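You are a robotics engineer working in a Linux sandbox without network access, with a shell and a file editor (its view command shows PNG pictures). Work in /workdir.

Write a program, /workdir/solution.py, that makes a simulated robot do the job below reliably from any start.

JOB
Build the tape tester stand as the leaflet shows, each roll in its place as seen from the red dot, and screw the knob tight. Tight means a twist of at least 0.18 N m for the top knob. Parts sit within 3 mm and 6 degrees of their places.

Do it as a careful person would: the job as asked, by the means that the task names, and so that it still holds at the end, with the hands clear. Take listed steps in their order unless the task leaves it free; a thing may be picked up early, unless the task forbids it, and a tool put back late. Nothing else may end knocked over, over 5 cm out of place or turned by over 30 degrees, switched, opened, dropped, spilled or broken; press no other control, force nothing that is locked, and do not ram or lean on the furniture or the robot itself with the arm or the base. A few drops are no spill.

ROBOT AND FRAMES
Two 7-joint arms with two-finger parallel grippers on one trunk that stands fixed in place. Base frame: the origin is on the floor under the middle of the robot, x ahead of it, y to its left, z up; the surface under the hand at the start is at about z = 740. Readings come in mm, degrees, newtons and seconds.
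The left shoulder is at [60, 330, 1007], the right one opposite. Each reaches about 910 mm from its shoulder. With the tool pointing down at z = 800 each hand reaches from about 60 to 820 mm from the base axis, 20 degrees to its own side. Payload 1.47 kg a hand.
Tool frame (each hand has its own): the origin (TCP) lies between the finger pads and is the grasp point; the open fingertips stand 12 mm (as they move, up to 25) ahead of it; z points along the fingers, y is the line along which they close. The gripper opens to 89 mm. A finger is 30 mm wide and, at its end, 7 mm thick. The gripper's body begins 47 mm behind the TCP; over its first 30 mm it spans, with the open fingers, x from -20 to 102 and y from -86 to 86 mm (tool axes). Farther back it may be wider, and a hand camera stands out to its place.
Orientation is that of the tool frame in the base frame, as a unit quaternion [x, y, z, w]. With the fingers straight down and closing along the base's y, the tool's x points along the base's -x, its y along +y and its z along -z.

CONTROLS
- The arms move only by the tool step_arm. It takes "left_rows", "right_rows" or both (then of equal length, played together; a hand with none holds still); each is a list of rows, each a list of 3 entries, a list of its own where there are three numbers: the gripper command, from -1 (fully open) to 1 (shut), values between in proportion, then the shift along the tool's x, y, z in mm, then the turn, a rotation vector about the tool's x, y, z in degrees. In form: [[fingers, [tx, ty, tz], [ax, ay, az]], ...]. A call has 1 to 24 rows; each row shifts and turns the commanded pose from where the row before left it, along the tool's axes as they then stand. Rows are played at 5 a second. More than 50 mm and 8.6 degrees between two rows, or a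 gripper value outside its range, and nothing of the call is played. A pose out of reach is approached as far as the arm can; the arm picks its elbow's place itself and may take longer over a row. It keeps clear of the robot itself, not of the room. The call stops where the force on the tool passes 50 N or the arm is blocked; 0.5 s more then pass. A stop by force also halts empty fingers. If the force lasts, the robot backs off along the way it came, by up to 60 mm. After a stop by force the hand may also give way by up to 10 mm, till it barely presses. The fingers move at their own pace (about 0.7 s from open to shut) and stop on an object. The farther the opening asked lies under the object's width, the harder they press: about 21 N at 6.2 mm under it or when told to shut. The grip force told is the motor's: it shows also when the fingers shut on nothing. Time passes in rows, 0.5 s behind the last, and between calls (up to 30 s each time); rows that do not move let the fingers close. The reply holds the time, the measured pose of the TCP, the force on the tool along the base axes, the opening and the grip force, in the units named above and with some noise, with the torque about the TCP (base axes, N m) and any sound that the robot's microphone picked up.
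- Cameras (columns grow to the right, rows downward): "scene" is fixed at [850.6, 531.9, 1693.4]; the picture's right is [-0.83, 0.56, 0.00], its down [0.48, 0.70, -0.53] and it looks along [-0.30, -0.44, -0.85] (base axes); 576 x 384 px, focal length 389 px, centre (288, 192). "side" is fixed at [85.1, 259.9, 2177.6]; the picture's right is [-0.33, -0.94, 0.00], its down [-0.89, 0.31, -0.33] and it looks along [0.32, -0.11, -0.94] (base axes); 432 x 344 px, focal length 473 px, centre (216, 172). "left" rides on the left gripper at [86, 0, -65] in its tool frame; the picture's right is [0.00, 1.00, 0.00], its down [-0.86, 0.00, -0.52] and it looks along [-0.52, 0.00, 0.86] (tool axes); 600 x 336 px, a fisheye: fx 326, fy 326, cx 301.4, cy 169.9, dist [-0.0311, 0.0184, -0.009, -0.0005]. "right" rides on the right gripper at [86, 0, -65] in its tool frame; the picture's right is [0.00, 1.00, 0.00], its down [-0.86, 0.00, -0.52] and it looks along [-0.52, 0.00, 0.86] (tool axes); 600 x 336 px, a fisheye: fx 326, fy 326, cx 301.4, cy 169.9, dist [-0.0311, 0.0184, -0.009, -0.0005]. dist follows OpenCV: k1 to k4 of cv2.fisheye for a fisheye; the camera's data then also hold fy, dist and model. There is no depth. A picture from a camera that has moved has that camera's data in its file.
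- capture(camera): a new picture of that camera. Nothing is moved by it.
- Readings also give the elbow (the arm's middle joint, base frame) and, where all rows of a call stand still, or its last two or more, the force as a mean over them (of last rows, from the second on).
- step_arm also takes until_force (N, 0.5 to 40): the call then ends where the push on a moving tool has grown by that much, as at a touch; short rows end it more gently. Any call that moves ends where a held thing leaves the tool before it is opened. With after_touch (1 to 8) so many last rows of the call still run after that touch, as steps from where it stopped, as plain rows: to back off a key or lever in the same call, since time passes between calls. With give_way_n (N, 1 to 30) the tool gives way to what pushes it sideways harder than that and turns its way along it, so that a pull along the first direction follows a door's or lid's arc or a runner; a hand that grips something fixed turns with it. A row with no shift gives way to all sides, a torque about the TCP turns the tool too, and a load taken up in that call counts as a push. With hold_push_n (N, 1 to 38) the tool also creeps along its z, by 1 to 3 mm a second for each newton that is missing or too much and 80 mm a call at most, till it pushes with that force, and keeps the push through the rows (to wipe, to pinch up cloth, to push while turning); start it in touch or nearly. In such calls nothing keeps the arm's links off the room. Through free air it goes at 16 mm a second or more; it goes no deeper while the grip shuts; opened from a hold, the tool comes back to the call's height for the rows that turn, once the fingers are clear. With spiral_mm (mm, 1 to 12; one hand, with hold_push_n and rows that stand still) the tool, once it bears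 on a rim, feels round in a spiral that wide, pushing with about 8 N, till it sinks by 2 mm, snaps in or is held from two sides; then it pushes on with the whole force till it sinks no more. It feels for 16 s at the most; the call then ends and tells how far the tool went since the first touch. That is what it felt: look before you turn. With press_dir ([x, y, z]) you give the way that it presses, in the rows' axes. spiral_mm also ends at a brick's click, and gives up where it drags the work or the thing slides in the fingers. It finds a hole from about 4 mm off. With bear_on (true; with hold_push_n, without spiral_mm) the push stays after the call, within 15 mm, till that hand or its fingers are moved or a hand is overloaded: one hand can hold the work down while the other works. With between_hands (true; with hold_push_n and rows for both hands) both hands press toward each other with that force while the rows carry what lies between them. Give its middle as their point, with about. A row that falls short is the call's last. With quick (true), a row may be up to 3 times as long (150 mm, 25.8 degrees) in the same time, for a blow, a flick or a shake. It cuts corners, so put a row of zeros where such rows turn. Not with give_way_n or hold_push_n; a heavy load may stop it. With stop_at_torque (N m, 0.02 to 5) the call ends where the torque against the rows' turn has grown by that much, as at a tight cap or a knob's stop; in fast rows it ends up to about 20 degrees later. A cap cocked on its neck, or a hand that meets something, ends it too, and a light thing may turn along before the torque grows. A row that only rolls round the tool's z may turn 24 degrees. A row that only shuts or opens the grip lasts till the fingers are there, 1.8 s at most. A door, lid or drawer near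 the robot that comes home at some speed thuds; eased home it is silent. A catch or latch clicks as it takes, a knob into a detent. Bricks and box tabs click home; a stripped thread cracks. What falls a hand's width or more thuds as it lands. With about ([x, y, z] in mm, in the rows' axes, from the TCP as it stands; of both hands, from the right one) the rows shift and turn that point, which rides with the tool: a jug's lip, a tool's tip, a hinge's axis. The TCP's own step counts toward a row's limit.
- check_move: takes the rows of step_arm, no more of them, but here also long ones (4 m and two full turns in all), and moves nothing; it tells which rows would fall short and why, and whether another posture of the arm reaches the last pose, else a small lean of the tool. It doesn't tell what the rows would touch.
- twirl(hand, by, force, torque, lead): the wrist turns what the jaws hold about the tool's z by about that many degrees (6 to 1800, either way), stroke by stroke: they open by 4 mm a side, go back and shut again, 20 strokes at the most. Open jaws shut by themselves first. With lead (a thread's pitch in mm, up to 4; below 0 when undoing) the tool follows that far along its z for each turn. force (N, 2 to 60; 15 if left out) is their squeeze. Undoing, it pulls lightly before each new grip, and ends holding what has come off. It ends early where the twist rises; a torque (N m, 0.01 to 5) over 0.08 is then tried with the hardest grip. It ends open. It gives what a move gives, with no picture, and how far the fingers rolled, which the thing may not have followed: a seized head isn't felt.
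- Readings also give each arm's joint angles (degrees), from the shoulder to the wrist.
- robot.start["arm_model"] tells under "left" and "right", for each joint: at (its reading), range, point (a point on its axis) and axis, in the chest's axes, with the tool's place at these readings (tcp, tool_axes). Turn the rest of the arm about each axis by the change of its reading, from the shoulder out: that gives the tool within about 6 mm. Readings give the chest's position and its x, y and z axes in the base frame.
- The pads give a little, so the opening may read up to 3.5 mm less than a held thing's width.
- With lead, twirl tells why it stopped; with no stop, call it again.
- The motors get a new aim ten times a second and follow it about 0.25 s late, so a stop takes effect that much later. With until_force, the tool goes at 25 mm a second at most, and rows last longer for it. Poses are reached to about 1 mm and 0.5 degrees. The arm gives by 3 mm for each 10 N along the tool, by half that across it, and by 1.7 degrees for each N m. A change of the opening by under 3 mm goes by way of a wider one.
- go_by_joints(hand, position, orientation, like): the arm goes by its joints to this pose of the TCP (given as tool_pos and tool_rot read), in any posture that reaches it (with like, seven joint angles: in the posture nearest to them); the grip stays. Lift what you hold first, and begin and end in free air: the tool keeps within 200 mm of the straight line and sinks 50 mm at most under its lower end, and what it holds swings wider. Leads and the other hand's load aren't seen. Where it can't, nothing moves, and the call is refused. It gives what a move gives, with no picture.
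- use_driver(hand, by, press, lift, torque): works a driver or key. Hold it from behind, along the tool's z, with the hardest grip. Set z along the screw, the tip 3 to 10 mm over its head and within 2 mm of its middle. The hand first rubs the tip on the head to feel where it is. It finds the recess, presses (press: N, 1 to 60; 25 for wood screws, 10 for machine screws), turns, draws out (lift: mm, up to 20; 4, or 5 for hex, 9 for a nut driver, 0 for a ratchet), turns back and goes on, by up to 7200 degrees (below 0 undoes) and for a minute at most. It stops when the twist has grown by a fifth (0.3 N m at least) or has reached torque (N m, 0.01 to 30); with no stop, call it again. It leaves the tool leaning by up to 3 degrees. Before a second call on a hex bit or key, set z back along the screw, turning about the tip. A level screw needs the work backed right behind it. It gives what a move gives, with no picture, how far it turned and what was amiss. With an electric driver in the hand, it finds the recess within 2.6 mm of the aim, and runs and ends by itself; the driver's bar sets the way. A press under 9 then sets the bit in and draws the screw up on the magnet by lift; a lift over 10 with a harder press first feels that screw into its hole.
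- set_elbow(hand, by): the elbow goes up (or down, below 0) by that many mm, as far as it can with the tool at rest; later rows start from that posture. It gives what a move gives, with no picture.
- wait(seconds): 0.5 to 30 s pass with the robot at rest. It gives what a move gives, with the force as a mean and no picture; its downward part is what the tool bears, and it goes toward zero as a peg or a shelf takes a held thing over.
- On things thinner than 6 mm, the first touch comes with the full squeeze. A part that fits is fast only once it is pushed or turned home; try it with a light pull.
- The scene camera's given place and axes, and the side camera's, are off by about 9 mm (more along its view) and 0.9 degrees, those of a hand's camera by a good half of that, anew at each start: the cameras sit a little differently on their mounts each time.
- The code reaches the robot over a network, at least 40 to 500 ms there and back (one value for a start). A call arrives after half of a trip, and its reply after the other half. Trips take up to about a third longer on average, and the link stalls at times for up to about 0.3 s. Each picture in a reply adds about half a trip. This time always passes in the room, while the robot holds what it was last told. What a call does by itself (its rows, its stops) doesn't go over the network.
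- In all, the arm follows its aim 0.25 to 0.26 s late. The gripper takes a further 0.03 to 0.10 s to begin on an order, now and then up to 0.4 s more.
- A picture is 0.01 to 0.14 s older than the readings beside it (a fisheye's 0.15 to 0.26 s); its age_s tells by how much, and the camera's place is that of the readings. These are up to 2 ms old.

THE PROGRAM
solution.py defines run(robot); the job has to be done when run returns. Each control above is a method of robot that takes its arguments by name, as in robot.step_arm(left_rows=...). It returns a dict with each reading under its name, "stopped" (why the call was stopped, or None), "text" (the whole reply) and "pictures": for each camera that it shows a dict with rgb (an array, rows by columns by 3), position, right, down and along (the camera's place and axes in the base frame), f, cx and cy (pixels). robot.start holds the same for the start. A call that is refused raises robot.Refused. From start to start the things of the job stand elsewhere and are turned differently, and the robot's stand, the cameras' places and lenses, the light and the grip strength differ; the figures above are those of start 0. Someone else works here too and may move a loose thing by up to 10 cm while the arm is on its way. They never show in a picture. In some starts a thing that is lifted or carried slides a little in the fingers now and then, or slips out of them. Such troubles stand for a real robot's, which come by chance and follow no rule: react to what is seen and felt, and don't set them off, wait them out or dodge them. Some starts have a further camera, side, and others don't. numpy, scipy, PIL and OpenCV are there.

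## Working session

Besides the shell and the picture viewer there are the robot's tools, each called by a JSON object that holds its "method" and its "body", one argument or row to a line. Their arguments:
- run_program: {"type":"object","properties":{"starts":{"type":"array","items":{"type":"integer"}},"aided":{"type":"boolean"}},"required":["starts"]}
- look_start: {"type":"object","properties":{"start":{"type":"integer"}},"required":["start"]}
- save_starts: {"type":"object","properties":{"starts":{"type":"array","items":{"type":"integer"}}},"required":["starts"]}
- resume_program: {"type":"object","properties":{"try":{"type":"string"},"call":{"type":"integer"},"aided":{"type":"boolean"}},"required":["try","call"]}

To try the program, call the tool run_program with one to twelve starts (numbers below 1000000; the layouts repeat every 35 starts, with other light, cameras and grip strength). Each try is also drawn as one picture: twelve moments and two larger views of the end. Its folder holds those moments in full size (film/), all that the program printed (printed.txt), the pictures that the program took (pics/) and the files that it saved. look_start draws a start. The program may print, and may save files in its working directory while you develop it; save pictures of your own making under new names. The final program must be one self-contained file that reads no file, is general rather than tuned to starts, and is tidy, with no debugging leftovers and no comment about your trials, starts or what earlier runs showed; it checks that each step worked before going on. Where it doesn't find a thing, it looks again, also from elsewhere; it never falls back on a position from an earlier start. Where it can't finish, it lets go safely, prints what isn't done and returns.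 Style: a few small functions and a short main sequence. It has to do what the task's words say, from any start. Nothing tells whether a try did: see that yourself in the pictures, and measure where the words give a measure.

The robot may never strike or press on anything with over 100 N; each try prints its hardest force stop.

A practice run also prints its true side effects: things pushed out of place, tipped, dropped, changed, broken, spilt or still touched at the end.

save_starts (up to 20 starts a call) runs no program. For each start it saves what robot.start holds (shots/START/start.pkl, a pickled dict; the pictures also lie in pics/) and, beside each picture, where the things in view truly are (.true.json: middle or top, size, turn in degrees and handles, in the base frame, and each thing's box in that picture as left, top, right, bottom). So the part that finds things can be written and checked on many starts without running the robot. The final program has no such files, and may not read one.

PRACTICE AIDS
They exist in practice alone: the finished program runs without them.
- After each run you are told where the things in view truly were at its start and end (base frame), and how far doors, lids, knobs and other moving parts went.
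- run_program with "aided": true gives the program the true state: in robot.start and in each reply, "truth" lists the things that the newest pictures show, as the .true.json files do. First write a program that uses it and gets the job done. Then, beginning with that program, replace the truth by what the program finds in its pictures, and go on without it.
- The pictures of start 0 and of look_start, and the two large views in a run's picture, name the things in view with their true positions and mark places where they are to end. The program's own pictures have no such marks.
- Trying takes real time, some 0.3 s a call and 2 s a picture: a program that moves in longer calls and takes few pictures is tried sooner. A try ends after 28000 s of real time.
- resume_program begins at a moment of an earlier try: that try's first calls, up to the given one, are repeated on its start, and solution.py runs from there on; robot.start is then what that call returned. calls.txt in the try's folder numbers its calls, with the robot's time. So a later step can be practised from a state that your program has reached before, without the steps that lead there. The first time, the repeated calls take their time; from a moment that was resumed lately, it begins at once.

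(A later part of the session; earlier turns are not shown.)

```bash
cd /workdir && sed -n 414,935p solution.py
```

```text
# --------------------------------------------------------------- the table

@dataclass(frozen=True)
class Kind:
    width: float      # where the fingers take it
    profile: tuple    # radius and height along its side
    tips: tuple       # heights of the fingertips over its base, the best first
    travel: float     # how far it goes down from the first touch to its seat
    rests: tuple = ()  # tilts at which it may come to rest after a fall

    @property
    def height(self):
        return self.profile[-1][1]

    @property
    def radius(self):
        return max(self.profile)[0]

    def body(self):
        return np.vstack([circle(height * UP, radius, 48) for radius, height in self.profile])


KINDS = {"peg": Kind(26, ((11.5, 0), (12.9, 1.5), (12.9, 36.5), (11.5, 38)), (16,), 10, (55, 90)),
         "knob": Kind(31, ((10, 0), (10.5, 3), (15.7, 9.5), (16, 20), (12, 26)), (7, 13), 10, (61, 90, 123, 180)),
         "roll": Kind(43, ((21.5, 0), (21.5, 20)), (5, 10, 14), 28),
         "shelf": Kind(29, ((69, 0), (69, 15), (15, 51)), (26,), 61)}
# Hue and saturation of the tapes, and each tier's rolls anticlockwise from the red dot.
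TAPES = {"red": (3, 0.56), "orange": (29, 0.6), "yellow": (48, 0.57), "green": (102, 0.36),
         "teal": (181, 0.42), "blue": (224, 0.43), "purple": (275, 0.42), "pink": (342, 0.24)}
TIERS = (("yellow", "green", "blue", "red"), ("orange", "teal", "purple", "pink"))
SHELF_SEAT, STUD_TOP = 94.0, 155.0


@dataclass(eq=False)
class Part:
    kind: str
    place: np.ndarray
    name: str

    def tilt(self):
        return norm(self.place[3:5])

    def along(self, share):
        """A point on its axis, from the base (0) to the top (1)."""
        return placed(share * KINDS[self.kind].height * UP[None], self.place)[0]

    def body(self):
        return placed(KINDS[self.kind].body(), self.place)

    def spot(self):
        """The point of the floor under its middle."""
        return np.r_[self.along(0.5)[:2], self.body()[:, 2].min()]

    def on_stand(self):
        return self.spot()[2] > TABLE + 9

    def openings(self, yaw):
        """The fingers' opening on the way to it, and shut on it."""
        if not self.tilt():
            return KINDS[self.kind].width + 18, KINDS[self.kind].width
        width = np.ptp(self.body() @ heading(yaw + 90))
        return width + 7, width

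    def blocks(self):
        if self.kind == "shelf":
            return [column(self.place, 69, 15), column(self.place, 15, 51)]
        return [wall(self.along(0), self.along(1), KINDS[self.kind].radius, self.body()[:, 2].max())]


def resting(kind, spot, tilt, way):
    """The place of a part that lies over the spot, with its top tilted toward that way."""
    place = np.r_[0, 0, 0, tilt * heading(way + 90.0)[:2], way]
    return place + np.r_[spot - Part(kind, place, kind).spot(), 0, 0, 0]


@dataclass
class Stand:
    """What is built so far. The decks are the places of the foot and, later, the shelf."""
    decks: list
    pegs: tuple = field(default_factory=lambda: ([], []))
    rolls: tuple = field(default_factory=lambda: ([], []))
    knob: Part = None

    def outline(self):
        tier = len(self.decks) - 1
        return deck_outline(tier, self.pegs[tier])

    def move_to(self, place):
        self.decks = [np.r_[place[:2], deck[2:]] for deck in self.decks[:-1]] + [place]

    def mouths(self, tier):
        return placed(np.array([slot(tier, index) for index in range(4)]), self.decks[tier])

    def seat(self, kind, index):
        """The place where a part belongs."""
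        deck = self.decks[-1]
        if kind in ("shelf", "knob"):
            return deck + [0, 0, SHELF_SEAT if kind == "shelf" else KINDS["shelf"].height, 0, 0, 0]
        mouth = self.mouths(len(self.decks) - 1)[index]
        return np.r_[mouth - (10 * UP if kind == "peg" else 0), 0, 0, 0]

    def blocks(self):
        foot = self.decks[0]
        rows = [column(foot, r, h) for r, h in ((78, 24), (13, SHELF_SEAT), (9, 141), (5, STUD_TOP))]
        rows += [row for shelf in self.decks[1:] for row in Part("shelf", shelf, "shelf").blocks()]
        rows += self.knob.blocks() if self.knob else []
        for tier in range(len(self.decks)):
            mouths = self.mouths(tier)
            rows += [column(mouths[index], 13, 28) for index in self.pegs[tier]]
            rows += [column(mouths[index], 21.5, 20) for index in self.rolls[tier]]
        return rows


def column(base, radius, height):
    return wall(base, base, radius, base[2] + height)


def wall(start, end, radius, top):
    """Everything under top and within radius of a line on the table is blocked."""
    return [*start[:2], *end[:2], radius, top]


@dataclass
class World:
    stand: Stand
    wanted: list
    loose: list = field(default_factory=list)
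    trays: list = field(default_factory=list)
    leaflet: np.ndarray = None
    back: float = 0.0            # the way in which the leaflet leans
    right_limit: float = -460.0  # the hands keep to the left of this; parts seen farther out widen it

    def behind_leaflet(self, points):
        return dot((points - self.leaflet) * [1, 1, 0], heading(self.back))

    def tray_depth(self, point):
        """How far inside a tray the point lies; below 0 if outside."""
        return max([cv2.pointPolygonTest(tray.astype(np.float32), point[:2].tolist(), True) for tray in self.trays],
                   default=-1000)

    def floor(self, point, tilt=0.0):
        """The point on which a part comes to rest there. If nearly upright, it sinks into a hole of the stand."""
        if norm((point - self.stand.decks[-1][:3])[:2]) > 78:
            return np.r_[point[:2], TABLE + 4 * (self.tray_depth(point) > 0)]
        mouths = self.stand.mouths(len(self.stand.decks) - 1)
        return np.r_[point[:2], mouths[0, 2] - 9 * (tilt < 45 and norm((mouths - point)[:, :2]).min() < 13)]

    def blocks(self, without=None):
        back, left = heading(self.back), heading(self.back + 90)
        rows = self.stand.blocks()
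        rows += [row for part in self.loose if part is not without for row in part.blocks()]
        rows += [wall(tray[k - 1], tray[k], 6, TABLE + 11) for tray in self.trays for k in range(4)]
        rows += [wall(self.leaflet + d * back - 205 * left, self.leaflet + d * back + 205 * left, 8, TABLE + 1.8 * d + 12)
                 for d in range(5, 160, 10)]
        rows.append(wall(self.leaflet + 285 * back - 900 * left, self.leaflet + 285 * back + 900 * left, 100, 3000))
        rows.append(wall((0, self.right_limit - 100), (1200, self.right_limit - 100), 100, 3000))
        return np.array(rows)


def best_views(views, point):
    """The views that show the point, the steepest first."""
    def merit(view):
        rim = view.project(circle(point + 20 * UP, 25.0, 12)[None])
        return view.read(view.clear, rim).min() + unit(view.eye - point)[2]
    return sorted(views, key=merit, reverse=True)


def contour(view, kind, place):
    """The outline of a tipped part in this view: its silhouette, and the rim of an end that faces the camera."""
    body, eye = KINDS[kind].body(), (view.eye - place[:3]) @ attitude(place)
    hull = cv2.convexHull(view.project(placed(body, place)).astype(np.float32), returnPoints=False)[:, 0]
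    corners = body[np.r_[hull, hull[0]]]
    length = np.r_[0, np.cumsum(norm(np.diff(corners, axis=0)))]
    points = np.stack([np.interp(np.linspace(0, length[-1], 57)[1:], length, c) for c in corners.T], -1)
    along = unit(np.roll(points, 1, 0) - np.roll(points, -1, 0))
    out = unit(np.cross(along, eye - points))
    rows = [edge(points, out * np.sign(dot(out, points - body.mean(0)))[:, None], along, BROWN if kind == "peg" else GREEN)]
    for end, facing in ((0, -1), (-1, 1)):
        radius, height = KINDS[kind].profile[end]
        rim = loop(height, radius, ANY)
        if facing * unit(eye - height * UP)[2] > 0.3:
            rows.append(rim[rim[:, 3:6] @ unit(eye * [1, 1, 0]) > 0.3])
            rows += [THREAD] * (kind == "knob" and end == 0)
    return np.vstack(rows)


def measure(view, part, whole=False):
    """The part as the view shows it near where it is thought to be, and the share of its outline that is seen.

    An upright part is measured by its top, unless its whole silhouette is asked for."""
    spot, tilt, way = part.spot(), part.tilt(), part.place[5]
    free = freedom(3, yaw=3 * (part.kind == "shelf"))
    if tilt:
        turns = [resting(part.kind, spot, tilt + more, way + further) - part.place for more, further in ((1.5, 0), (0, 7))]
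        free = np.vstack([free, *turns])
    outline = contour(view, part.kind, part.place) if tilt or whole else OUTLINES[part.kind]
    place, share = fit(view, outline, part.place, free)
    return replace(part, place=place), share


def scan(view, outline, guess, span):
    """The place, level with the guess, that gives the most contrast along the outline, and that contrast."""
    outline, normals = in_sight(view, outline, guess)
    if len(outline) < 12:
        return guess, 0.0
    for step, count, width in ((3.0, span // 3, 5.0), (1.0, 3, 2.0), (0.3, 3, 0.9)):
        steps = step * np.arange(-count, count + 1)
        shifts = np.stack(np.meshgrid(steps, steps, [0.0]), -1).reshape(-1, 1, 3)
        score = sharpness(view, outline, normals, placed(outline[:, :3], guess) + shifts, width)
        guess = guess + np.r_[shifts[score.argmax(), 0], 0, 0, 0]
    return guess, score.max()


def identify(world, views, part):
    """Try all the ways in which a peg or the knob may lie near its spot, and measure it in the likeliest."""
    def match(tilt, way):
        place = resting(part.kind, world.floor(part.spot(), tilt), tilt, way)
        scans = [scan(view, contour(view, part.kind, place), place, 15) for view in views]
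        return sum(score for _, score in scans), replace(part, place=scans[0][0])

    upright = match(0, 0)
    tipped = max((match(*rest) for rest in product(KINDS[part.kind].rests, range(0, 360, 12))), key=lambda t: t[0])
    standing = max((measure(views[0], upright[1], whole) for whole in (False, True)), key=lambda pair: pair[1])
    lying = measure(views[0], tipped[1])
    return standing if 1.16 * upright[0] * standing[1] > tipped[0] * lying[1] else lying


def name_rolls(views, rolls, names):
    """Give each roll the wanted colour that it is most like."""
    def chroma(hue, saturation):
        return saturation * heading(float(hue))

    seen = []
    for roll in rolls:
        view = best_views(views, roll.place[:3])[0]
        tape = np.median(view.read(view.rgb, view.project(circle(roll.place[:3] + 20 * UP, 19.0, 24)[None])), 1)
        seen.append(chroma(*cv2.cvtColor(tape[None], cv2.COLOR_RGB2HSV)[0, 0, :2]))
    cost = norm(np.reshape(seen, (-1, 1, 3)) - np.reshape([chroma(*TAPES[name]) for name in names], (-1, 3))) ** 2
    pairs = zip(*linear_sum_assignment(cost))
    return [Part("roll", rolls[i].place, names[j]) for i, j in pairs if cost[i, j] < 0.3 ** 2]


def find_parts(world, views, cells, like):
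    """Fill in the trays and the upright parts that are still wanted. Gives what may be parts but doesn't fit."""
    behind, beside = world.behind_leaflet(cells), dot(cells - world.leaflet, heading(world.back + 90))
    free = (behind < 150) & ((behind < -8) | (abs(beside) > 218)) & (norm(cells - world.stand.decks[0][:3]) > 86)
    shelves = peaks(cells, like["shelf"] * free, 0.65, 100)[:"shelf" in world.wanted]
    for centre in shelves:
        free &= norm(cells - centre) > 76
    world.trays = find_trays(cells, like["tray"] * free)
    world.loose, suspects = [], []
    for kind, least in (("shelf", 0), ("roll", 0.2), ("peg", 0.4), ("knob", 0.35)):
        found = []
        for centre in shelves if kind == "shelf" else peaks(cells, like[kind] * free, least, 24)[:14]:
            view = best_views(views, centre)[0]
            guess = Part(kind, np.r_[world.floor(centre), 0, 0, hole_phase(view, centre)], kind)
            part, share = measure(view, guess)
            if share > 0.55:
                found.append(part)
                free &= norm((cells - part.place[:3])[..., :2]) > KINDS[kind].radius + 10
            elif KINDS[kind].rests:
                suspects.append(guess)
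        colours = [name for name in world.wanted if name in TAPES]
        world.loose += name_rolls(views, found, colours) if kind == "roll" else found[:world.wanted.count(kind)]
    world.right_limit = min([world.right_limit] + [part.place[1] - 120 for part in world.loose])
    return suspects


def suspects_on(stand, views):
    """What looks like a peg or the knob on top of the stand, where none belongs."""
    tier, deck = len(stand.decks) - 1, stand.decks[-1]
    mouths = stand.mouths(tier)
    cells = grid(deck[:2] - 120, deck[:2] + 120, mouths[0, 2] - 4)
    like, free = likeness(views, cells), norm((cells - deck[:3])[..., :2]) < 75
    for index in stand.pegs[tier]:
        free &= norm(cells - mouths[index]) > 22
    return [Part(kind, np.r_[centre, 0, 0, 0], kind) for kind in ("peg", "knob")
            for centre in peaks(cells, like[kind] * free, 0.35, 24)]


def knob_on_stud(stand, views):
    """The knob, if two views or more show it on the stud."""
    place = stand.seat("knob", 0) + [0, 0, 4, 0, 0, 0]
    inside = circle(place[:3] + 18 * UP, 6.0, 12)[None]
    shown = [view.read(view.tint(*KNOB_TINT), view.project(inside)).mean() > 0.5 for view in views]
    return Part("knob", place, "knob") if sum(shown) >= 2 else None


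def find_fallen(world, views, suspects):
    """Take the likeliest suspects for the parts that are still missing."""
    def missing(part):
        return [other.name for other in world.loose].count(part.name) < world.wanted.count(part.name)

    found = [identify(world, best_views(views, part.spot())[:3], part) for part in suspects if missing(part)]
    for part, share in sorted(found, key=lambda pair: -pair[1]):
        if share > 0.33 and missing(part) and all(norm(part.spot() - other.spot()) > 20 for other in world.loose):
            world.loose.append(part)


def find_stand(view, stand, least=0.4):
    """Measure the stand where it was, else search round there. Gives how far it has moved."""
    before, tier, outline = stand.decks[-1], len(stand.decks) - 1, stand.outline()
    place, share = fit(view, outline, before, freedom(1.5, yaw=1.5))
    if share < least:
        rim = RIMS[tier]
        centre = fit(view, rim, scan(view, rim, before, 120)[0], freedom(3))[0]
        tries = [fit(view, outline, centre + [0, 0, 0, 0, 0, turn], freedom(1.5, yaw=4)) for turn in range(-40, 41, 10)]
        place, share = max(tries, key=lambda t: t[1])
    if share < least:
        raise Trouble("the stand is not in sight")
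    stand.move_to(place)
    return norm(place[:2] - before[:2]) + abs(place[5] - before[5])


# ---------------------------------------------------------------- planning

LEANS = (-15.0, 0.0, 12.0, 25.0, 35.0, 43.0, 50.0, 57.0)
YAWS = np.arange(0.0, 360.0, 10.0)
CRUISE, STROKE = 985.0, 300.0
PULLS = (0, 30, -30, 60, -60, 90, 120, 150, 180, 210, 240)
PARKED = {"left": np.array([350.0, 600, 1100, 0, 0]), "right": np.array([380.0, -330, 1150, 0, 0])}


@dataclass
class Hold:
    """How a part sits in the hand: its base in the tool frame, the lean at which it is put down, its yaw there."""
    kind: str
    offset: np.ndarray
    lean: float
    width: float
    twist: float = 0.0

    def pose(self, base, yaw):
        """The hand's pose, or poses, with the part's base there."""
        pose = np.stack(np.broadcast_arrays(0.0, 0.0, 0.0, yaw, self.lean), -1)
        pose[..., :3] = base[:3] - tool_axes(pose) @ self.offset
        return pose

    def place(self, pose):
        return np.r_[pose[:3] + tool_axes(pose) @ self.offset, 0, 0, pose[3] + self.twist]

    def balls(self):
        rim = circle(11 * UP, KINDS[self.kind].radius - 9, 16) @ tool_axes(np.array([0, 0, 0, 0, self.lean]))
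        return np.c_[self.offset + rim, np.full(16, 11)]


def finger_length(opening):
    return np.interp(opening, [26, 45, 65, 89], [25, 23.5, 20, 12])


def planned_hold(kind, lean, tips):
    """The hold whose lowest fingertip corner is so far over the part's base."""
    x, slant, width = np.clip(-lean / 3, -11, 11), np.radians(lean), KINDS[kind].width
    rise = tips + (15 - abs(x)) * abs(np.sin(slant))
    return Hold(kind, np.array([x - rise * np.sin(slant), 0, finger_length(width) + rise * np.cos(slant)]), lean, width)


def hold_on(part, pose, tip_by):
    """The hold on a part that is taken at this pose and put down with so much more lean."""
    axes = tool_axes(pose + [0, 0, 0, 0, tip_by])
    body = (part.body() - pose[:3]) @ tool_axes(pose) @ axes.T
    base = np.r_[body.mean(0)[:2], body[:, 2].min()] if part.tilt() else part.place[:3] - pose[:3]
    return Hold(part.kind, base @ axes * [1, 0, 1], pose[4] + tip_by, part.openings(pose[3])[1], part.place[5] - pose[3])


def hand_balls(opening, shut_to):
    """Balls (x, y, z, radius) in the tool frame that fill the hand, with the fingers at two openings."""
    balls = [(-44, 0, -92, 19), (-44, 0, -110, 19), (87, 0, -77, 18), (99, 0, -84, 19), (62, 0, -108, 15),
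             (0, 0, -170, 42), (0, 0, -210, 46), (0, 0, -250, 52)]
    balls += [(x, y, -62, 17) for x in (-4, 12) for y in (-38, -13, 13, 38)]
    balls += [(x, y, z, 23) for x in (-15, 15) for y in (-32, 0, 32) for z in (-95, -132)]
    for width in (opening, shut_to):
        tip = finger_length(width)
        for s in (1, -1):
            balls += [(x, s * (width / 2 + 4), tip - 3.5, 4) for x in (-12, -6, 0, 6, 12)]
            balls += [(x, s * (width / 2 + 7), tip - z, 8) for x in (-8, 8) for z in (17, 30, 43)]
            balls += [(0, s * (width / 2 + y), tip - z, 13) for y, z in ((22, 52), (36, 72))]
    return np.array(balls, float)


def ball_centres(poses, balls):
    return poses[..., None, :3] + balls[:, :3] @ np.swapaxes(tool_axes(poses), -1, -2)


def clearance(side, poses, balls, blocks):
    """The least gap between the hand and anything else, the other hand included."""
    other = PARKED["left" if side == "right" else "right"]
    blocks = np.vstack([blocks, wall(other - 300 * np.eye(5)[0], other + 60 * np.eye(5)[0], 100, 3000)])
    points = ball_centres(poses, balls)
    gap = points[..., 2] - TABLE
    for block in blocks:
        line, off = block[2:4] - block[:2], points[..., :2] - block[:2]
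        off = off - np.clip(off @ line / (line @ line + 1e-9), 0, 1)[..., None] * line
        gap = np.minimum(gap, np.hypot(np.maximum(norm(off) - block[4], 0), np.maximum(points[..., 2] - block[5], 0)))
    return (gap - balls[:, 3]).min(-1)


def comfortable(side, pose):
    return posture(side, pose)[1] & (abs(turn_of(side, pose)) < 156)


def shifted(pose, up=0.0, ahead=0.0, left=0.0):
    moved = np.array(pose)
    moved[..., :3] += up * UP + ahead * heading(pose[..., 3]) + left * heading(pose[..., 3] + 90)
    return moved


def way_up(world, side, pose, balls):
    """The freest way to cruising height in front of the leaflet, straight up and then slanting: its bend, top and least gap."""
    inward, height = unit((shoulder(side) - pose[:3]) * [1, 1, 0]), max(CRUISE - pose[2], 0)
    pulls, bends = np.array(list(product(PULLS, (0, 4, 8)))).T
    steps = np.arange(13)[:, None]
    ways = np.tile(pose, (13, len(pulls), 1))
    ways[..., :3] += (pulls * np.maximum(steps - bends, 0) / (12 - bends))[..., None] * inward + steps[..., None] * height / 12 * UP
    possible = (world.behind_leaflet(ways[-1, :, :3]) < 0) & posture(side, ways[1 if height else -1:])[1].all(0)
    gaps = clearance(side, ways[1:], balls, world.blocks())
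    best = np.argmin((np.maximum(10 - gaps, 0) ** 2).mean(0) + abs(pulls) / 4 + 1e4 * ~possible)
    return ways[bends[best], best], ways[-1, best], gaps[:, best].min()


def tightness(world, side, grasp, part):
    """The cost of a narrow way down to the part."""
    opening = part.openings(grasp[3])[0]
    return 10 * max(6 - way_up(world, side, shifted(grasp, 45), hand_balls(opening, opening))[2], 0)


def discomfort(side, poses, balls, blocks, rise):
    """The cost of working at each of these poses, coming from rise above it."""
    gap = clearance(side, poses, balls, blocks)
    possible = (gap > 1) & comfortable(side, poses) & comfortable(side, shifted(poses, rise))
    return np.where(possible, 30 / np.maximum(gap, 1) + (turn_of(side, poses) / 90) ** 2, np.inf)


def placing_costs(side, hold, seat, yaws, blocks):
    """A part comes straight down to a seat on the stand from as high as the stud."""
    rise = TABLE + STUD_TOP + 25 - seat[2] if seat[2] > TABLE + 5 else 30
    return discomfort(side, hold.pose(seat, yaws), hand_balls(hold.width + 10, hold.width), blocks, rise)


def plans(world, part, seat, busy):
    """Ways (cost, side, pose, change of lean) to take the part and put it straight on its seat, if one is given."""
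    if part.tilt():
        return righting_plans(world, part) if seat is None else []
    kind, blocks, ways = KINDS[part.kind], world.blocks(part), []
    leans = (0.0,) if part.kind == "knob" and seat is not None else LEANS
    for side, lean, tips in product(SIGN, leans, kind.tips):
        hold = planned_hold(part.kind, lean, tips)
        poses = hold.pose(part.place, YAWS)
        if not posture(side, poses)[1].any():
            continue
        cost = discomfort(side, poses, hand_balls(*part.openings(0.0)), blocks, 45)
        if seat is not None and part.kind == "shelf":
            cost += np.tile(placing_costs(side, hold, seat, YAWS + seat[5] - part.place[5], blocks).reshape(4, 9).min(0), 4)
        elif seat is not None:
            cost += placing_costs(side, hold, seat, YAWS, blocks).min()
        cost += ((lean - 22) / 18) ** 2 + (tips - kind.tips[0]) + 2 * (side != busy)
        if cost.min() < np.inf:
            ways.append((cost.min(), side, poses[cost.argmin()], 0.0))
    return ways


def grasps_of_tipped(part, turn):
    """Poses for taking a tipped part with the hand turned so far from its axis, and how far off its middle each is."""
    yaw, spots, flaws = part.place[5] + turn, [], []
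    for off, aside in product((0, -1, 1, -2, 2), (0, -2, 2)):
        along, ahead = (0, 3 * off) if turn % 180 else (0.15 * off, 0)
        spots.append(np.r_[part.along(0.5 + along)[:2], part.spot()[2]] + ahead * heading(yaw) + aside * heading(yaw + 90))
        flaws.append(off ** 2 + 3 * abs(aside))
    holds = [planned_hold(part.kind, lean, tips) for lean, tips in product(np.arange(-35.0, 58, 4), (4, 8))]
    return np.array([hold.pose(spot, yaw) for hold in holds for spot in spots]), np.tile(flaws, len(holds))


def righting_plans(world, part):
    """Ways to take a tipped part and stand it up by a change of lean, or else to lay it down in the open."""
    ways, tilt, blocks = [], part.tilt(), world.blocks(part)
    needed = [min(tilt, 90)] + [tilt - 180] * int(part.kind == "peg" and tilt > 80)
    for turn in (0, 90, 180, 270):
        poses, flaws = grasps_of_tipped(part, turn)
        balls, across = hand_balls(*part.openings(part.place[5] + turn)), turn % 180
        costs = {side: discomfort(side, poses, balls, blocks, 45) + flaws for side in SIGN}
        changes = [(0.0, 40 + across / 10)]
        changes += [(share * angle * (1 - turn / 90), extra) for angle in needed for share, extra in ((1, 0), (0.8, 4))] * (not across)
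        for side, (tip_by, extra) in product(SIGN, changes):
            usable = [k for k in np.argsort(costs[side]) if costs[side][k] < np.inf and -35 <= poses[k, 4] + tip_by <= 57]
            for k in usable[:40]:
                release = hold_on(part, poses[k], tip_by).pose(TABLE * UP, 0.0)
                gap = (ball_centres(release, balls)[:, 2] - TABLE - balls[:, 3]).min()
                if gap > 2:
                    ways.append((costs[side][k] + extra + 10 / gap, side, poses[k], tip_by))
    return ways


def placing_yaw(world, side, hold, seat):
    if hold.kind == "knob":
        return bearing(seat[:3] - shoulder(side)) + STROKE / 2
    yaws = seat[5] - hold.twist + np.arange(0.0, 360.0, 90.0) if hold.kind == "shelf" else YAWS
    cost = placing_costs(side, hold, seat, yaws, world.blocks())
    if cost.min() == np.inf:
        raise Trouble(f"the {hold.kind} can't be placed as it is held")
    return yaws[cost.argmin()]


def free_spot(world, side, hold):
    """The hand's pose for setting its part down on bare table, where it is easy to take up again."""
    blocks, foot = world.blocks(), world.stand.decks[0][:3]
    spots = np.stack(np.meshgrid(np.arange(360.0, 640, 20), np.arange(-360.0, 420, 20), [TABLE]), -1).reshape(-1, 3)
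    line, off = blocks[:, 2:4] - blocks[:, :2], spots[:, None, :2] - blocks[:, :2]
    off -= np.clip(dot(off, line) / (dot(line, line) + 1e-9), 0, 1)[..., None] * line
    room = (norm(off) - blocks[:, 4]).min(1) - KINDS[hold.kind].radius
    merit = np.minimum(room, 70) - 0.1 * norm(spots - foot) - 0.1 * abs(spots[:, 0] - 420)
    for k in np.argsort(-merit):
        if room[k] > 12 and world.tray_depth(spots[k]) < 0:
            cost = placing_costs(side, hold, spots[k], YAWS, blocks)
            if cost.min() < np.inf:
                return hold.pose(spots[k], YAWS[cost.argmin()])
    raise Trouble(f"there is no room to set the {hold.kind} down")


# ------------------------------------------------------------------ moving
```

```bash
cd /workdir && sed -n 935,1471p solution.py
```

```text
class Hand:
    """One arm. Its aim is the commanded pose and its pose the measured one."""

    def __init__(self, robot, side):
        self.robot, self.side = robot, side
        self.opening, self.hold, self.mount, self.grey = 89.0, None, None, None
        self.note(robot.start)
        self.aim = self.pose.copy()

    def note(self, reply):
        yaw, pitch, _ = Rotation.from_quat(reply[f"{self.side}_tool_rot"]).as_euler("ZYX", degrees=True)
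        self.pose = np.r_[reply[f"{self.side}_tool_pos"], yaw, -pitch]
        self.width, self.squeeze = reply[f"{self.side}_width"], reply[f"{self.side}_grasp_force"]
        self.reply = reply

    def call(self, control, **arguments):
        try:
            self.note(getattr(self.robot, control)(**arguments))
        except self.robot.Refused as refusal:
            raise Refusal(f"{control} was refused: {refusal}")
        if self.reply["stopped"]:
            self.aim = self.pose.copy()
        if self.hold and abs(self.width - self.hold.width) > 12:
            lost, self.hold = self.hold, None
            self.grip(lost.width + 10)
            raise Slip(f"the {lost.kind} has left the fingers")
        return not self.reply["stopped"]

    def send(self, moves, **options):
        rows = [[1 - 2 * self.opening / 89, *np.array(move, float).tolist()] for move in moves]
        return self.call("step_arm", **{f"{self.side}_rows": rows}, **options)

    def play(self, poses, **options):
        """Go through these poses, one a row. Tells whether the call ran to its end."""
        moves = []
        for pose in poses:
            axes = tool_axes(self.aim)
            turn = Rotation.from_matrix(axes.T @ tool_axes(pose)).as_rotvec(degrees=True)
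            moves.append(((pose - self.aim)[:3] @ axes, turn))
            self.aim = np.array(pose)
        return self.send(moves, **options)

    def glide(self, goal, step=20.0, **options):
        """Go in a straight line. Tells whether the hand got there without touching anything."""
        goal = np.r_[goal[:3], self.aim[3] + wrap(goal[3] - self.aim[3]), goal[4]]
        count = int(max(norm((goal - self.aim)[:3]) / step, norm((goal - self.aim)[3:]) / 4) + 0.99)
        poses = np.linspace(self.aim, goal, count + 1)[1:]
        if not all(self.play(poses[k:k + 24], **options) for k in range(0, count, 24)):
            return False
        if norm((self.pose - goal)[:3]) > 10:
            self.aim = self.pose.copy()
            raise Trouble("the arm fell short")
        return True

    def creep(self, goal, step=8.0):
        if not self.glide(goal, step, until_force=4):
            raise Trouble("the hand met something on its way")

    def roll(self, by, step, **options):
        """Turn about the upright fingers. Tells whether the turn ran to its end."""
        count = int(max(np.ceil(abs(by) / step), 1))
        self.aim = self.aim + [0, 0, 0, by, 0]
        return self.send([([0, 0, 0], [0, 0, -by / count])] * count, **options)

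    def grip(self, opening):
        self.opening = opening
        self.play([self.aim])

    def jump(self, pose):
        if not self.call("go_by_joints", hand=self.side, position=pose[:3].tolist(), like=posture(self.side, pose)[0].tolist(),
                         orientation=Rotation.from_matrix(tool_axes(pose)).as_quat().tolist()):
            raise Trouble("the arm was stopped on its way")
        self.aim = np.array(pose)

    def hop(self, choices):
        """Jump to the first of these poses to which the arm finds a way."""
        for pose in choices:
            with suppress(Refusal):
                return self.jump(pose)

    def cruise(self, goal):
        """Cross high over the table in short hops, with the wrist turning the way that it can."""
        ends = [np.r_[pose[:3], turn_of(self.side, pose), pose[4]] for pose in (self.aim, goal)]
        count = int(np.ceil(max(abs(ends[1] - ends[0]) / [300, 300, 300, 70, 40]) - 0.002))
        for pose in np.linspace(*ends, count + 1)[1:-1]:
            pose[3] += bearing(pose[:3] - shoulder(self.side))
            choices = np.array([[*pose[:4], min(pose[4], 30) + change] for change in (0, -10, 10, -20, 20, -30)])
            self.hop(choices[posture(self.side, choices)[1]])
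        self.hop([goal] if count else [])
        if not self.glide(goal):
            raise Trouble("the arm was stopped on its way")

    def way_up(self, world, pose):
        width = self.width if self.hold else self.opening
        balls = np.vstack([hand_balls(width, width)] + ([self.hold.balls()] if self.hold else []))
        return way_up(world, self.side, pose, balls)[:2]

    def rise(self, world):
        if self.aim[2] < CRUISE - 2 and not all(map(self.glide, self.way_up(world, self.aim))):
            raise Trouble("the hand met something on its way up")

    def travel(self, world, goal):
        """Go up, across and carefully down to the goal; a goal up high may be drawn in to be within reach."""
        bend, top = self.way_up(world, goal)
        self.rise(world)
        self.cruise(top)
        if goal[2] < CRUISE:
            self.creep(bend)
            self.creep(goal)

    def look(self):
        self.call("wait", seconds=0.5)
        picture = self.robot.capture(camera=self.side)["pictures"][self.side]
        if self.mount is None:
            self.mount = np.r_[stated_axes(picture) @ (picture["position"] - self.pose[:3]), 0, 0, 0]
            self.grey = table_grey(picture)
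        return View(picture, self.pose[:3], self.mount, self.grey)


def engage(hands, world, side):
    """Park the other hand and give this one."""
    for hand in hands.values():
        if hand.side != side:
            hand.rise(world)
            hand.cruise(PARKED[hand.side])
    return hands.get(side)


# ------------------------------------------------------- looking the table over

CELLS = grid([200, -660], [990, 660], TABLE)
# Turn from the arm's direction, lean, height, and the shift ahead and to the left of the post.
CALIBRATION = ((145, -10, CRUISE, 20, 0), (70, 0, CRUISE, 20, 0), (0, 25, 915, -55, 125), (0, 35, 835, -85, 0),
               (0, 25, 915, -55, -125), (-70, 0, CRUISE, 20, 0))


def survey(hands, round_=0):
    """Pictures of the whole table, by side; each round takes them from somewhat other places."""
    views = {side: [] for side in hands}
    across = {"left": (290, 190, 390)[round_ % 3], "right": (-250, -320, -150)[round_ % 3]}
    for x, lean in ((480, 15), (610, 22), (745, 27)):
        for side in ("left", "right") if round_ % 3 == 2 else ("right", "left"):
            hands[side].jump(np.array([x, across[side], 1105.0, 0, lean]))
        for side, hand in hands.items():
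            views[side].append(hand.look())
    return views


def calibrate(hand, world):
    """Find the camera's true mount, and the foot's place, from several views of the foot."""
    foot, views, places = world.stand.decks[0], [], []
    for turn, lean, height, ahead, left in CALIBRATION:
        yaw = bearing(foot[:3] - shoulder(hand.side)) + turn
        pose = shifted(np.r_[foot[:2], height, yaw, lean], 0, ahead, left)
        if height == CRUISE or comfortable(hand.side, pose):
            hand.travel(world, pose)
            views.append(hand.look())
            place, share = fit(views[-1], RIMS[0], foot, freedom(6, 7))
            if share < 0.5:
                raise Trouble("the foot is not where it was")
            places.append(place)
    yaw = dot_side(views, places)
    places = [fit(view, OUTLINES["foot"], np.r_[place[:5], yaw], freedom(1, 2, 1, 3))[0] for view, place in zip(views, places)]
    mount, foot, misfit = solve_mount(views, places, hand.mount)
    if misfit > 0.3:
        raise Trouble("the views of the foot disagree")
    hand.mount = mount
    world.stand.move_to(foot)


def get_ready(hands, wanted, round_):
    views = survey(hands, round_)
    like = likeness(views["left"] + views["right"], CELLS)
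    sureness, leaflet, back = find_leaflet(CELLS, like["edge"])
    feet = peaks(CELLS, like["foot"] * (CELLS[..., 0] < leaflet[0]), 0.55, 200)
    if not feet or sureness < 0.4:
        raise Trouble("the foot or the leaflet is not in sight")
    world = World(Stand([np.r_[feet[0], 0, 0, 0]]), wanted, leaflet=leaflet, back=back)
    try:
        for side in ("right", "left"):
            calibrate(engage(hands, world, side), world)
            for view in views[side]:
                view.set_mount(hands[side].mount)
    except Trouble:
        engage(hands, world, None)
        raise
    take_stock(world, views["left"] + views["right"])
    return world


def take_stock(world, views):
    suspects = suspects_on(world.stand, views)
    for view, shelf in product(views, world.stand.decks[1:]):
        view.hide(np.vstack([circle(shelf[:3] + h * UP, 69.0, 24) for h in (0, 40)]))
    like = likeness(views, CELLS)
    sureness, leaflet, back = find_leaflet(CELLS, like["edge"])
    if sureness > 0.6:
        world.leaflet, world.back = leaflet, back
    find_fallen(world, views, suspects + find_parts(world, views, CELLS, like))


def look_again(hands, world, round_):
    engage(hands, world, None)
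    for hand in hands.values():
        hand.grip(89)
    views = sum(survey(hands, round_).values(), [])
    stand = world.stand
    find_stand(best_views(views, stand.decks[-1][:3])[0], stand)
    stand.knob = knob_on_stud(stand, views) if world.wanted == ["knob"] else None
    if stand.knob is None:
        take_stock(world, views)


# ------------------------------------------------------- taking and placing

def sight(hand, world, part, afresh=False):
    """Measure the part; afresh, also find out how it lies."""
    view = hand.look()
    seen, share = measure(view, part)
    if afresh and KINDS[part.kind].rests and (share < 0.6 or part.kind == "knob"):
        seen, share = identify(world, [view], part)
    elif part.kind == "peg" and share < 0.45:
        seen, share = measure(view, part, whole=True)
    if share < (0.45 if part.kind == "peg" else 0.33):
        raise Trouble(f"the {part.name} is not where it was")
    part.place = seen.place


def pick(hand, world, part, grasp, tip_by):
    """Look at the part from just above and again between the fingers, then shut them on it and lift it.

    Tells whether it lay as thought; if not, it stays where it is."""
    thought, (opening, width) = replace(part), part.openings(grasp[3])
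    hand.rise(world)
    hand.grip(opening)
    hand.travel(world, shifted(grasp, 45))
    sight(hand, world, part, afresh=True)
    if attitude(part.place)[:, 2] @ attitude(thought.place)[:, 2] < 0.98:
        return False
    thought, grasp = replace(part), grasp + np.r_[part.spot() - thought.spot(), 0, 0]
    if clearance(hand.side, grasp, hand_balls(opening, width), world.blocks(part)) < -1:
        return False
    hand.creep(shifted(grasp, 40))
    hand.creep(grasp, 5)
    sight(hand, world, part)
    if norm(part.spot() - thought.spot()) > 4 + 3 * bool(part.tilt()):
        raise Trouble(f"the {part.name} has shifted")
    hold = replace(hold_on(part, hand.pose, tip_by), lean=grasp[4] + tip_by)
    hand.grip(0)
    if abs(hand.width - width) > 3 + 2 * bool(part.tilt()):
        hand.grip(opening)
        raise Trouble(f"the fingers did not get the {part.name}")
    hand.hold = hold
    world.loose.remove(part)
    hand.glide(shifted(hand.aim, 45), 10)
    return True


def check_hold(hand, view):
    """Measure how the part sits in the fingers. Gives how far it has slid."""
    hold, guess = hand.hold, hand.hold.place(hand.pose)
    ahead, left = heading(hand.pose[3]), heading(hand.pose[3] + 90)
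    ways = np.array([[*ahead, 0, 0, 0], [*left, 0, 0, 0], [*UP, 0, 0, 0], [0, 0, 0, *-left], [0, 0, 0, *UP]])
    count = 4 + (hold.kind == "shelf")
    firm, slid = (fit(view, OUTLINES[hold.kind], guess, (np.c_[spread] * ways)[:count])
                  for spread in ([0.3, 0.1, 0.6, 0.05, 0.5], [3, 0.3, 4, 6, 1]))
    place, share = slid if firm[1] < min(0.6, slid[1] - 0.15) else firm
    if share < 0.3:
        raise Trouble(f"the {hold.kind} sits askew in the fingers")
    offset = (place[:3] - hand.pose[:3]) @ tool_axes(hand.pose)
    tilt = dot(place[3:6], -left)
    hand.hold = replace(hold, offset=offset, lean=hand.pose[4] - tilt if abs(tilt) > 1.5 else hold.lean, twist=place[5] - hand.pose[3])
    return norm(offset - hold.offset) + abs(hand.hold.lean - hold.lean)


def let_go(hand):
    width, hand.hold = hand.hold.width, None
    hand.grip(width + 10)
    with suppress(Trouble):
        hand.glide(shifted(hand.aim, 35), 8)


def set_down(hand, world):
    """Stand the part in the hand on a free piece of table."""
    pose = free_spot(world, hand.side, hand.hold)
    hand.travel(world, shifted(pose, 30))
    hand.glide(shifted(pose, -12), 3, until_force=3)
    place = hand.hold.place(hand.pose)
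    place[2] = TABLE
    let_go(hand)
    return place


def choose(hands, world, name, index, round_):
    """A way to take a part of that name, and its seat if it can go straight there.

    Whatever has fallen onto the stand is cleared off first. Late rounds pass over the best ways."""
    busy = max(hands, key=lambda side: norm((hands[side].aim - PARKED[side])[:3]))
    strays = [part for part in world.loose if part.on_stand()]
    parts = strays or [part for part in world.loose if part.name == name]
    if not parts:
        raise Trouble(f"no {name} is in sight")
    for seat in [None] if strays else [world.stand.seat(parts[0].kind, index), None]:
        ways = [(*way, part, seat) for part in parts for way in plans(world, part, seat, busy)]
        ways = sorted(ways, key=lambda way: way[0])[:20]
        ways.sort(key=lambda way: way[0] + tightness(world, way[1], way[2], way[4]))
        if ways:
            return ways[max(round_ - 2, 0) % len(ways)][1:]
    raise Trouble(f"no hand can get at the {parts[0].name}")


def fetch(hands, world, name, index, round_):
    """Take up a part of that name so that it can go to its seat, by way of the table if need be."""
    for _ in range(10):
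        side, grasp, tip_by, part, seat = choose(hands, world, name, index, round_)
        hand = engage(hands, world, side)
        if pick(hand, world, part, grasp, tip_by):
            if seat is not None:
                return hand
            world.loose.append(replace(part, place=set_down(hand, world)))
    raise Trouble(f"the {name} can't be taken so that it fits")


def lookout(hand, stand, yaw, lean):
    """A high pose from which the camera sees the stand past whatever the hand holds."""
    deck = stand.decks[-1]
    pose = np.r_[deck[:2], CRUISE, yaw, lean]
    eye = tool_axes(pose) @ [86, 0, -65]
    back = dot(eye, heading(yaw)) - (CRUISE + eye[2] - deck[2] - 20) * np.tan(np.radians(24 - lean))
    aside = 175 if hand.hold and hand.hold.kind == "shelf" else 0
    choices = [shifted(pose, 0, -np.clip(back, -80, 140), s * aside) for s in (1, -1)]
    return min(choices, key=lambda p: norm(p[:3] - shoulder(hand.side)) + 1000 * (not comfortable(hand.side, p)))


def line_up(hand, world, index):
    """Bring the part to just over its seat, measuring both as it goes. Gives the seat."""
    stand, kind = world.stand, hand.hold.kind
    for _ in range(4):
        yaw = placing_yaw(world, hand.side, hand.hold, stand.seat(kind, index))
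        hand.travel(world, lookout(hand, stand, yaw, hand.hold.lean))
        view = hand.look()
        if check_hold(hand, view) + find_stand(view, stand) < 5:
            break
    seat = stand.seat(kind, index)
    if kind == "shelf":
        yaw += wrap(4 * (seat[5] - hand.hold.twist - yaw)) / 4
    if kind == "roll":
        peg, share = fit(view, OUTLINES["peg"], seat - [0, 0, 10, 0, 0, 0], freedom(0.3))
        seat[:2] = peg[:2] if share > 0.5 else seat[:2]
    gap = KINDS[kind].travel + 7
    hand.travel(world, shifted(hand.hold.pose(seat, yaw), gap))
    view = hand.look()
    check_hold(hand, view)
    if kind != "shelf":
        deck, share = fit(view, stand.outline(), stand.decks[-1], freedom(0.4, yaw=0.4))
        if share < 0.2:
            raise Trouble("the stand is not where it was")
        seat[:2] += (deck - stand.decks[-1])[:2]
    lag = (hand.pose - hand.aim) * [0.7, 0.7, 0, 0, 0]
    hand.creep(shifted(hand.hold.pose(seat, yaw), gap - 2) - lag)
    return seat


def push_home(hand, seat):
    """Lower the part to its seat, feeling round for the way in if it catches. Tells whether it is home."""
    home = hand.hold.pose(seat, 0.0)[2]
    for attempt in range(4):
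        if attempt == 2:
            hand.play([hand.aim] * 3, hold_push_n=8, spiral_mm=2.5, press_dir=(-UP @ tool_axes(hand.aim)).tolist())
            hand.aim = hand.pose.copy()
        hand.glide(np.r_[hand.aim[:2], home - 4, hand.aim[3:]], 2, until_force=6)
        if hand.pose[2] - home < 2.5:
            return True
    return False


def insert(hand, world, index):
    kind = hand.hold.kind
    for _ in range(3):
        seat = line_up(hand, world, index)
        if push_home(hand, seat):
            return
        hand.glide(shifted(hand.hold.pose(np.r_[hand.hold.place(hand.pose)[:2], seat[2]], hand.aim[3]), KINDS[kind].travel + 12), 4)
    raise Trouble(f"the {kind} does not go in")


def seat_part(hand, world, index):
    """Put the part in, let go of it, and see that it is there. One that slips over its seat may have dropped in."""
    stand, kind, tier = world.stand, hand.hold.kind, len(world.stand.decks) - 1
    try:
        insert(hand, world, index)
        guess, least, leeway = np.r_[hand.hold.place(hand.pose)[:2], stand.seat(kind, index)[2:]], 0.35, 8
        let_go(hand)
    except Slip:
        guess, least, leeway = stand.seat(kind, index), 0.55, 3
        if norm((hand.pose - guess[:5])[:2]) > 55:
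            raise
    place, share = fit(hand.look(), OUTLINES[kind], guess, freedom(1, 1, yaw=2 * (kind == "shelf")))
    if share < least or norm((place - guess)[:3]) > leeway:
        raise Trouble(f"the {kind} is not seen in its place")
    if kind == "shelf":
        stand.decks = [np.r_[place[:2], TABLE, place[3:]], place]
    else:
        (stand.pegs if kind == "peg" else stand.rolls)[tier].append(index)


def reach_round(hands, world, kind, place, tips):
    """Bring the nearer hand's open fingers round a part on the post."""
    hand = engage(hands, world, "left" if place[1] > 0 else "right")
    hand.rise(world)
    hand.grip(KINDS[kind].width + 13)
    hand.travel(world, planned_hold(kind, 0.0, tips).pose(place, bearing(place[:3] - shoulder(hand.side))))
    return hand


def square_shelf(hands, world):
    """The shelf has some play on the post. If the work on it has turned it, turn it back."""
    stand = world.stand
    for _ in range(3):
        foot, shelf = stand.decks
        if not 1.3 < abs(foot[5] - shelf[5]) < 6:
            return
        hand = reach_round(hands, world, "shelf", shelf, 45)
        hand.grip(0)
        hand.roll(foot[5] - shelf[5], 1)
        hand.grip(KINDS["shelf"].width + 13)
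        hand.travel(world, lookout(hand, stand, hand.aim[3], 0.0))
        find_stand(hand.look(), stand)


def start_thread(hand, world):
    """Set the knob on the stud and turn it under a light push, till a light pull does not lift it."""
    for _ in range(3):
        seat = line_up(hand, world, 0)
        if hand.hold.lean:
            raise Trouble("the knob sits askew in the fingers")
        hand.glide(hand.hold.pose(seat, hand.aim[3]), 1.5, until_force=2)
        hand.roll(-STROKE, 13, hold_push_n=5, stop_at_torque=0.2)
        hand.play([shifted(hand.aim, 3)])
        if not hand.play([shifted(hand.aim, up) for up in np.arange(0.7, 16, 0.7)], until_force=4):
            return
        hand.jump(hand.pose * [1, 1, 1, 1, 0])
    raise Trouble("the knob does not take the thread")


def wind_back(hand, knob):
    """Let go of the knob, see where it is, and turn back round that place for a new stroke."""
    hand.hold = None
    hand.grip(KINDS["knob"].width + 13)
    knob.place, share = fit(hand.look(), OUTLINES["knob"], knob.place, freedom(2, 2))
    if share < 0.4:
        raise Trouble("the knob is not on the stud")
    hand.jump(planned_hold("knob", 0.0, 6).pose(knob.place, hand.aim[3]))
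    hand.roll(STROKE / 2 - turn_of(hand.side, hand.aim), 23)


def twist(hand, knob, by, step, push, torque):
    """One stroke, pressing with that part of the squeeze so that the stand stays put. Tells whether the torque was reached."""
    hand.grip(0)
    if abs(hand.width - KINDS["knob"].width) > 4:
        raise Trouble("the knob is not between the fingers")
    reached = not hand.roll(-by, step, hold_push_n=push * hand.squeeze, stop_at_torque=torque)
    wind_back(hand, knob)
    return reached


def screw_knob(hands, world, round_):
    """Put the knob on the stud, unless it is there already, and screw it tight."""
    stand = world.stand
    if not round_:
        square_shelf(hands, world)
    if stand.knob is None:
        hand = fetch(hands, world, "knob", 0, round_)
        start_thread(hand, world)
        stand.knob = Part("knob", hand.hold.place(hand.pose), "knob")
    else:
        hand = reach_round(hands, world, "knob", stand.knob.place, 6)
    knob, seat = stand.knob, stand.seat("knob", 0)
    wind_back(hand, knob)
    if not any(twist(hand, knob, STROKE, 15, 0.2, 0.15) and twist(hand, knob, 48, 2, 0.32, 0.24) for _ in range(14)):
        raise Trouble("the knob does not get tight")
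    twist(hand, knob, 24, 2, 0.32, 0.32)
    if knob.place[2] - seat[2] > 3.5:
        raise Trouble("the knob is not down on the shelf")


# ----------------------------------------------------------------- the job

def tier_steps(tier):
    return [("peg", index) for index in range(4)] + [(name, index) for index, name in enumerate(TIERS[tier])]


STEPS = tier_steps(0) + [("shelf", 0)] + tier_steps(1) + [("knob", 0)]


def persist(action, tries):
    """Run the action, which is told the number of its round, till it works."""
    for round_ in range(tries):
        try:
            return action(round_)
        except Trouble as trouble:
            print(f"Setback: {trouble}.")
    raise Trouble("it did not work out")


def free_hands(hands, world):
    for hand in hands.values():
        if hand.hold:
            set_down(hand, world)


def do_step(hands, world, name, index, round_):
    if round_:
        free_hands(hands, world)
        look_again(hands, world, round_ - 1)
    if name == "knob":
        screw_knob(hands, world, round_)
    else:
        seat_part(fetch(hands, world, name, index, round_), world, index)
    world.wanted.remove(name)


def run(robot):
    hands = {side: Hand(robot, side) for side in SIGN}
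    wanted, world = [name for name, _ in STEPS], None
    try:
        world = persist(partial(get_ready, hands, wanted), 4)
        for name, index in STEPS:
            persist(partial(do_step, hands, world, name, index), 10)
        print("The stand is built and the knob is tight.")
    except Trouble:
        print("Not done:", ", ".join(wanted))
    if world:
        with suppress(Trouble):
            free_hands(hands, world)
            engage(hands, world, None)
```

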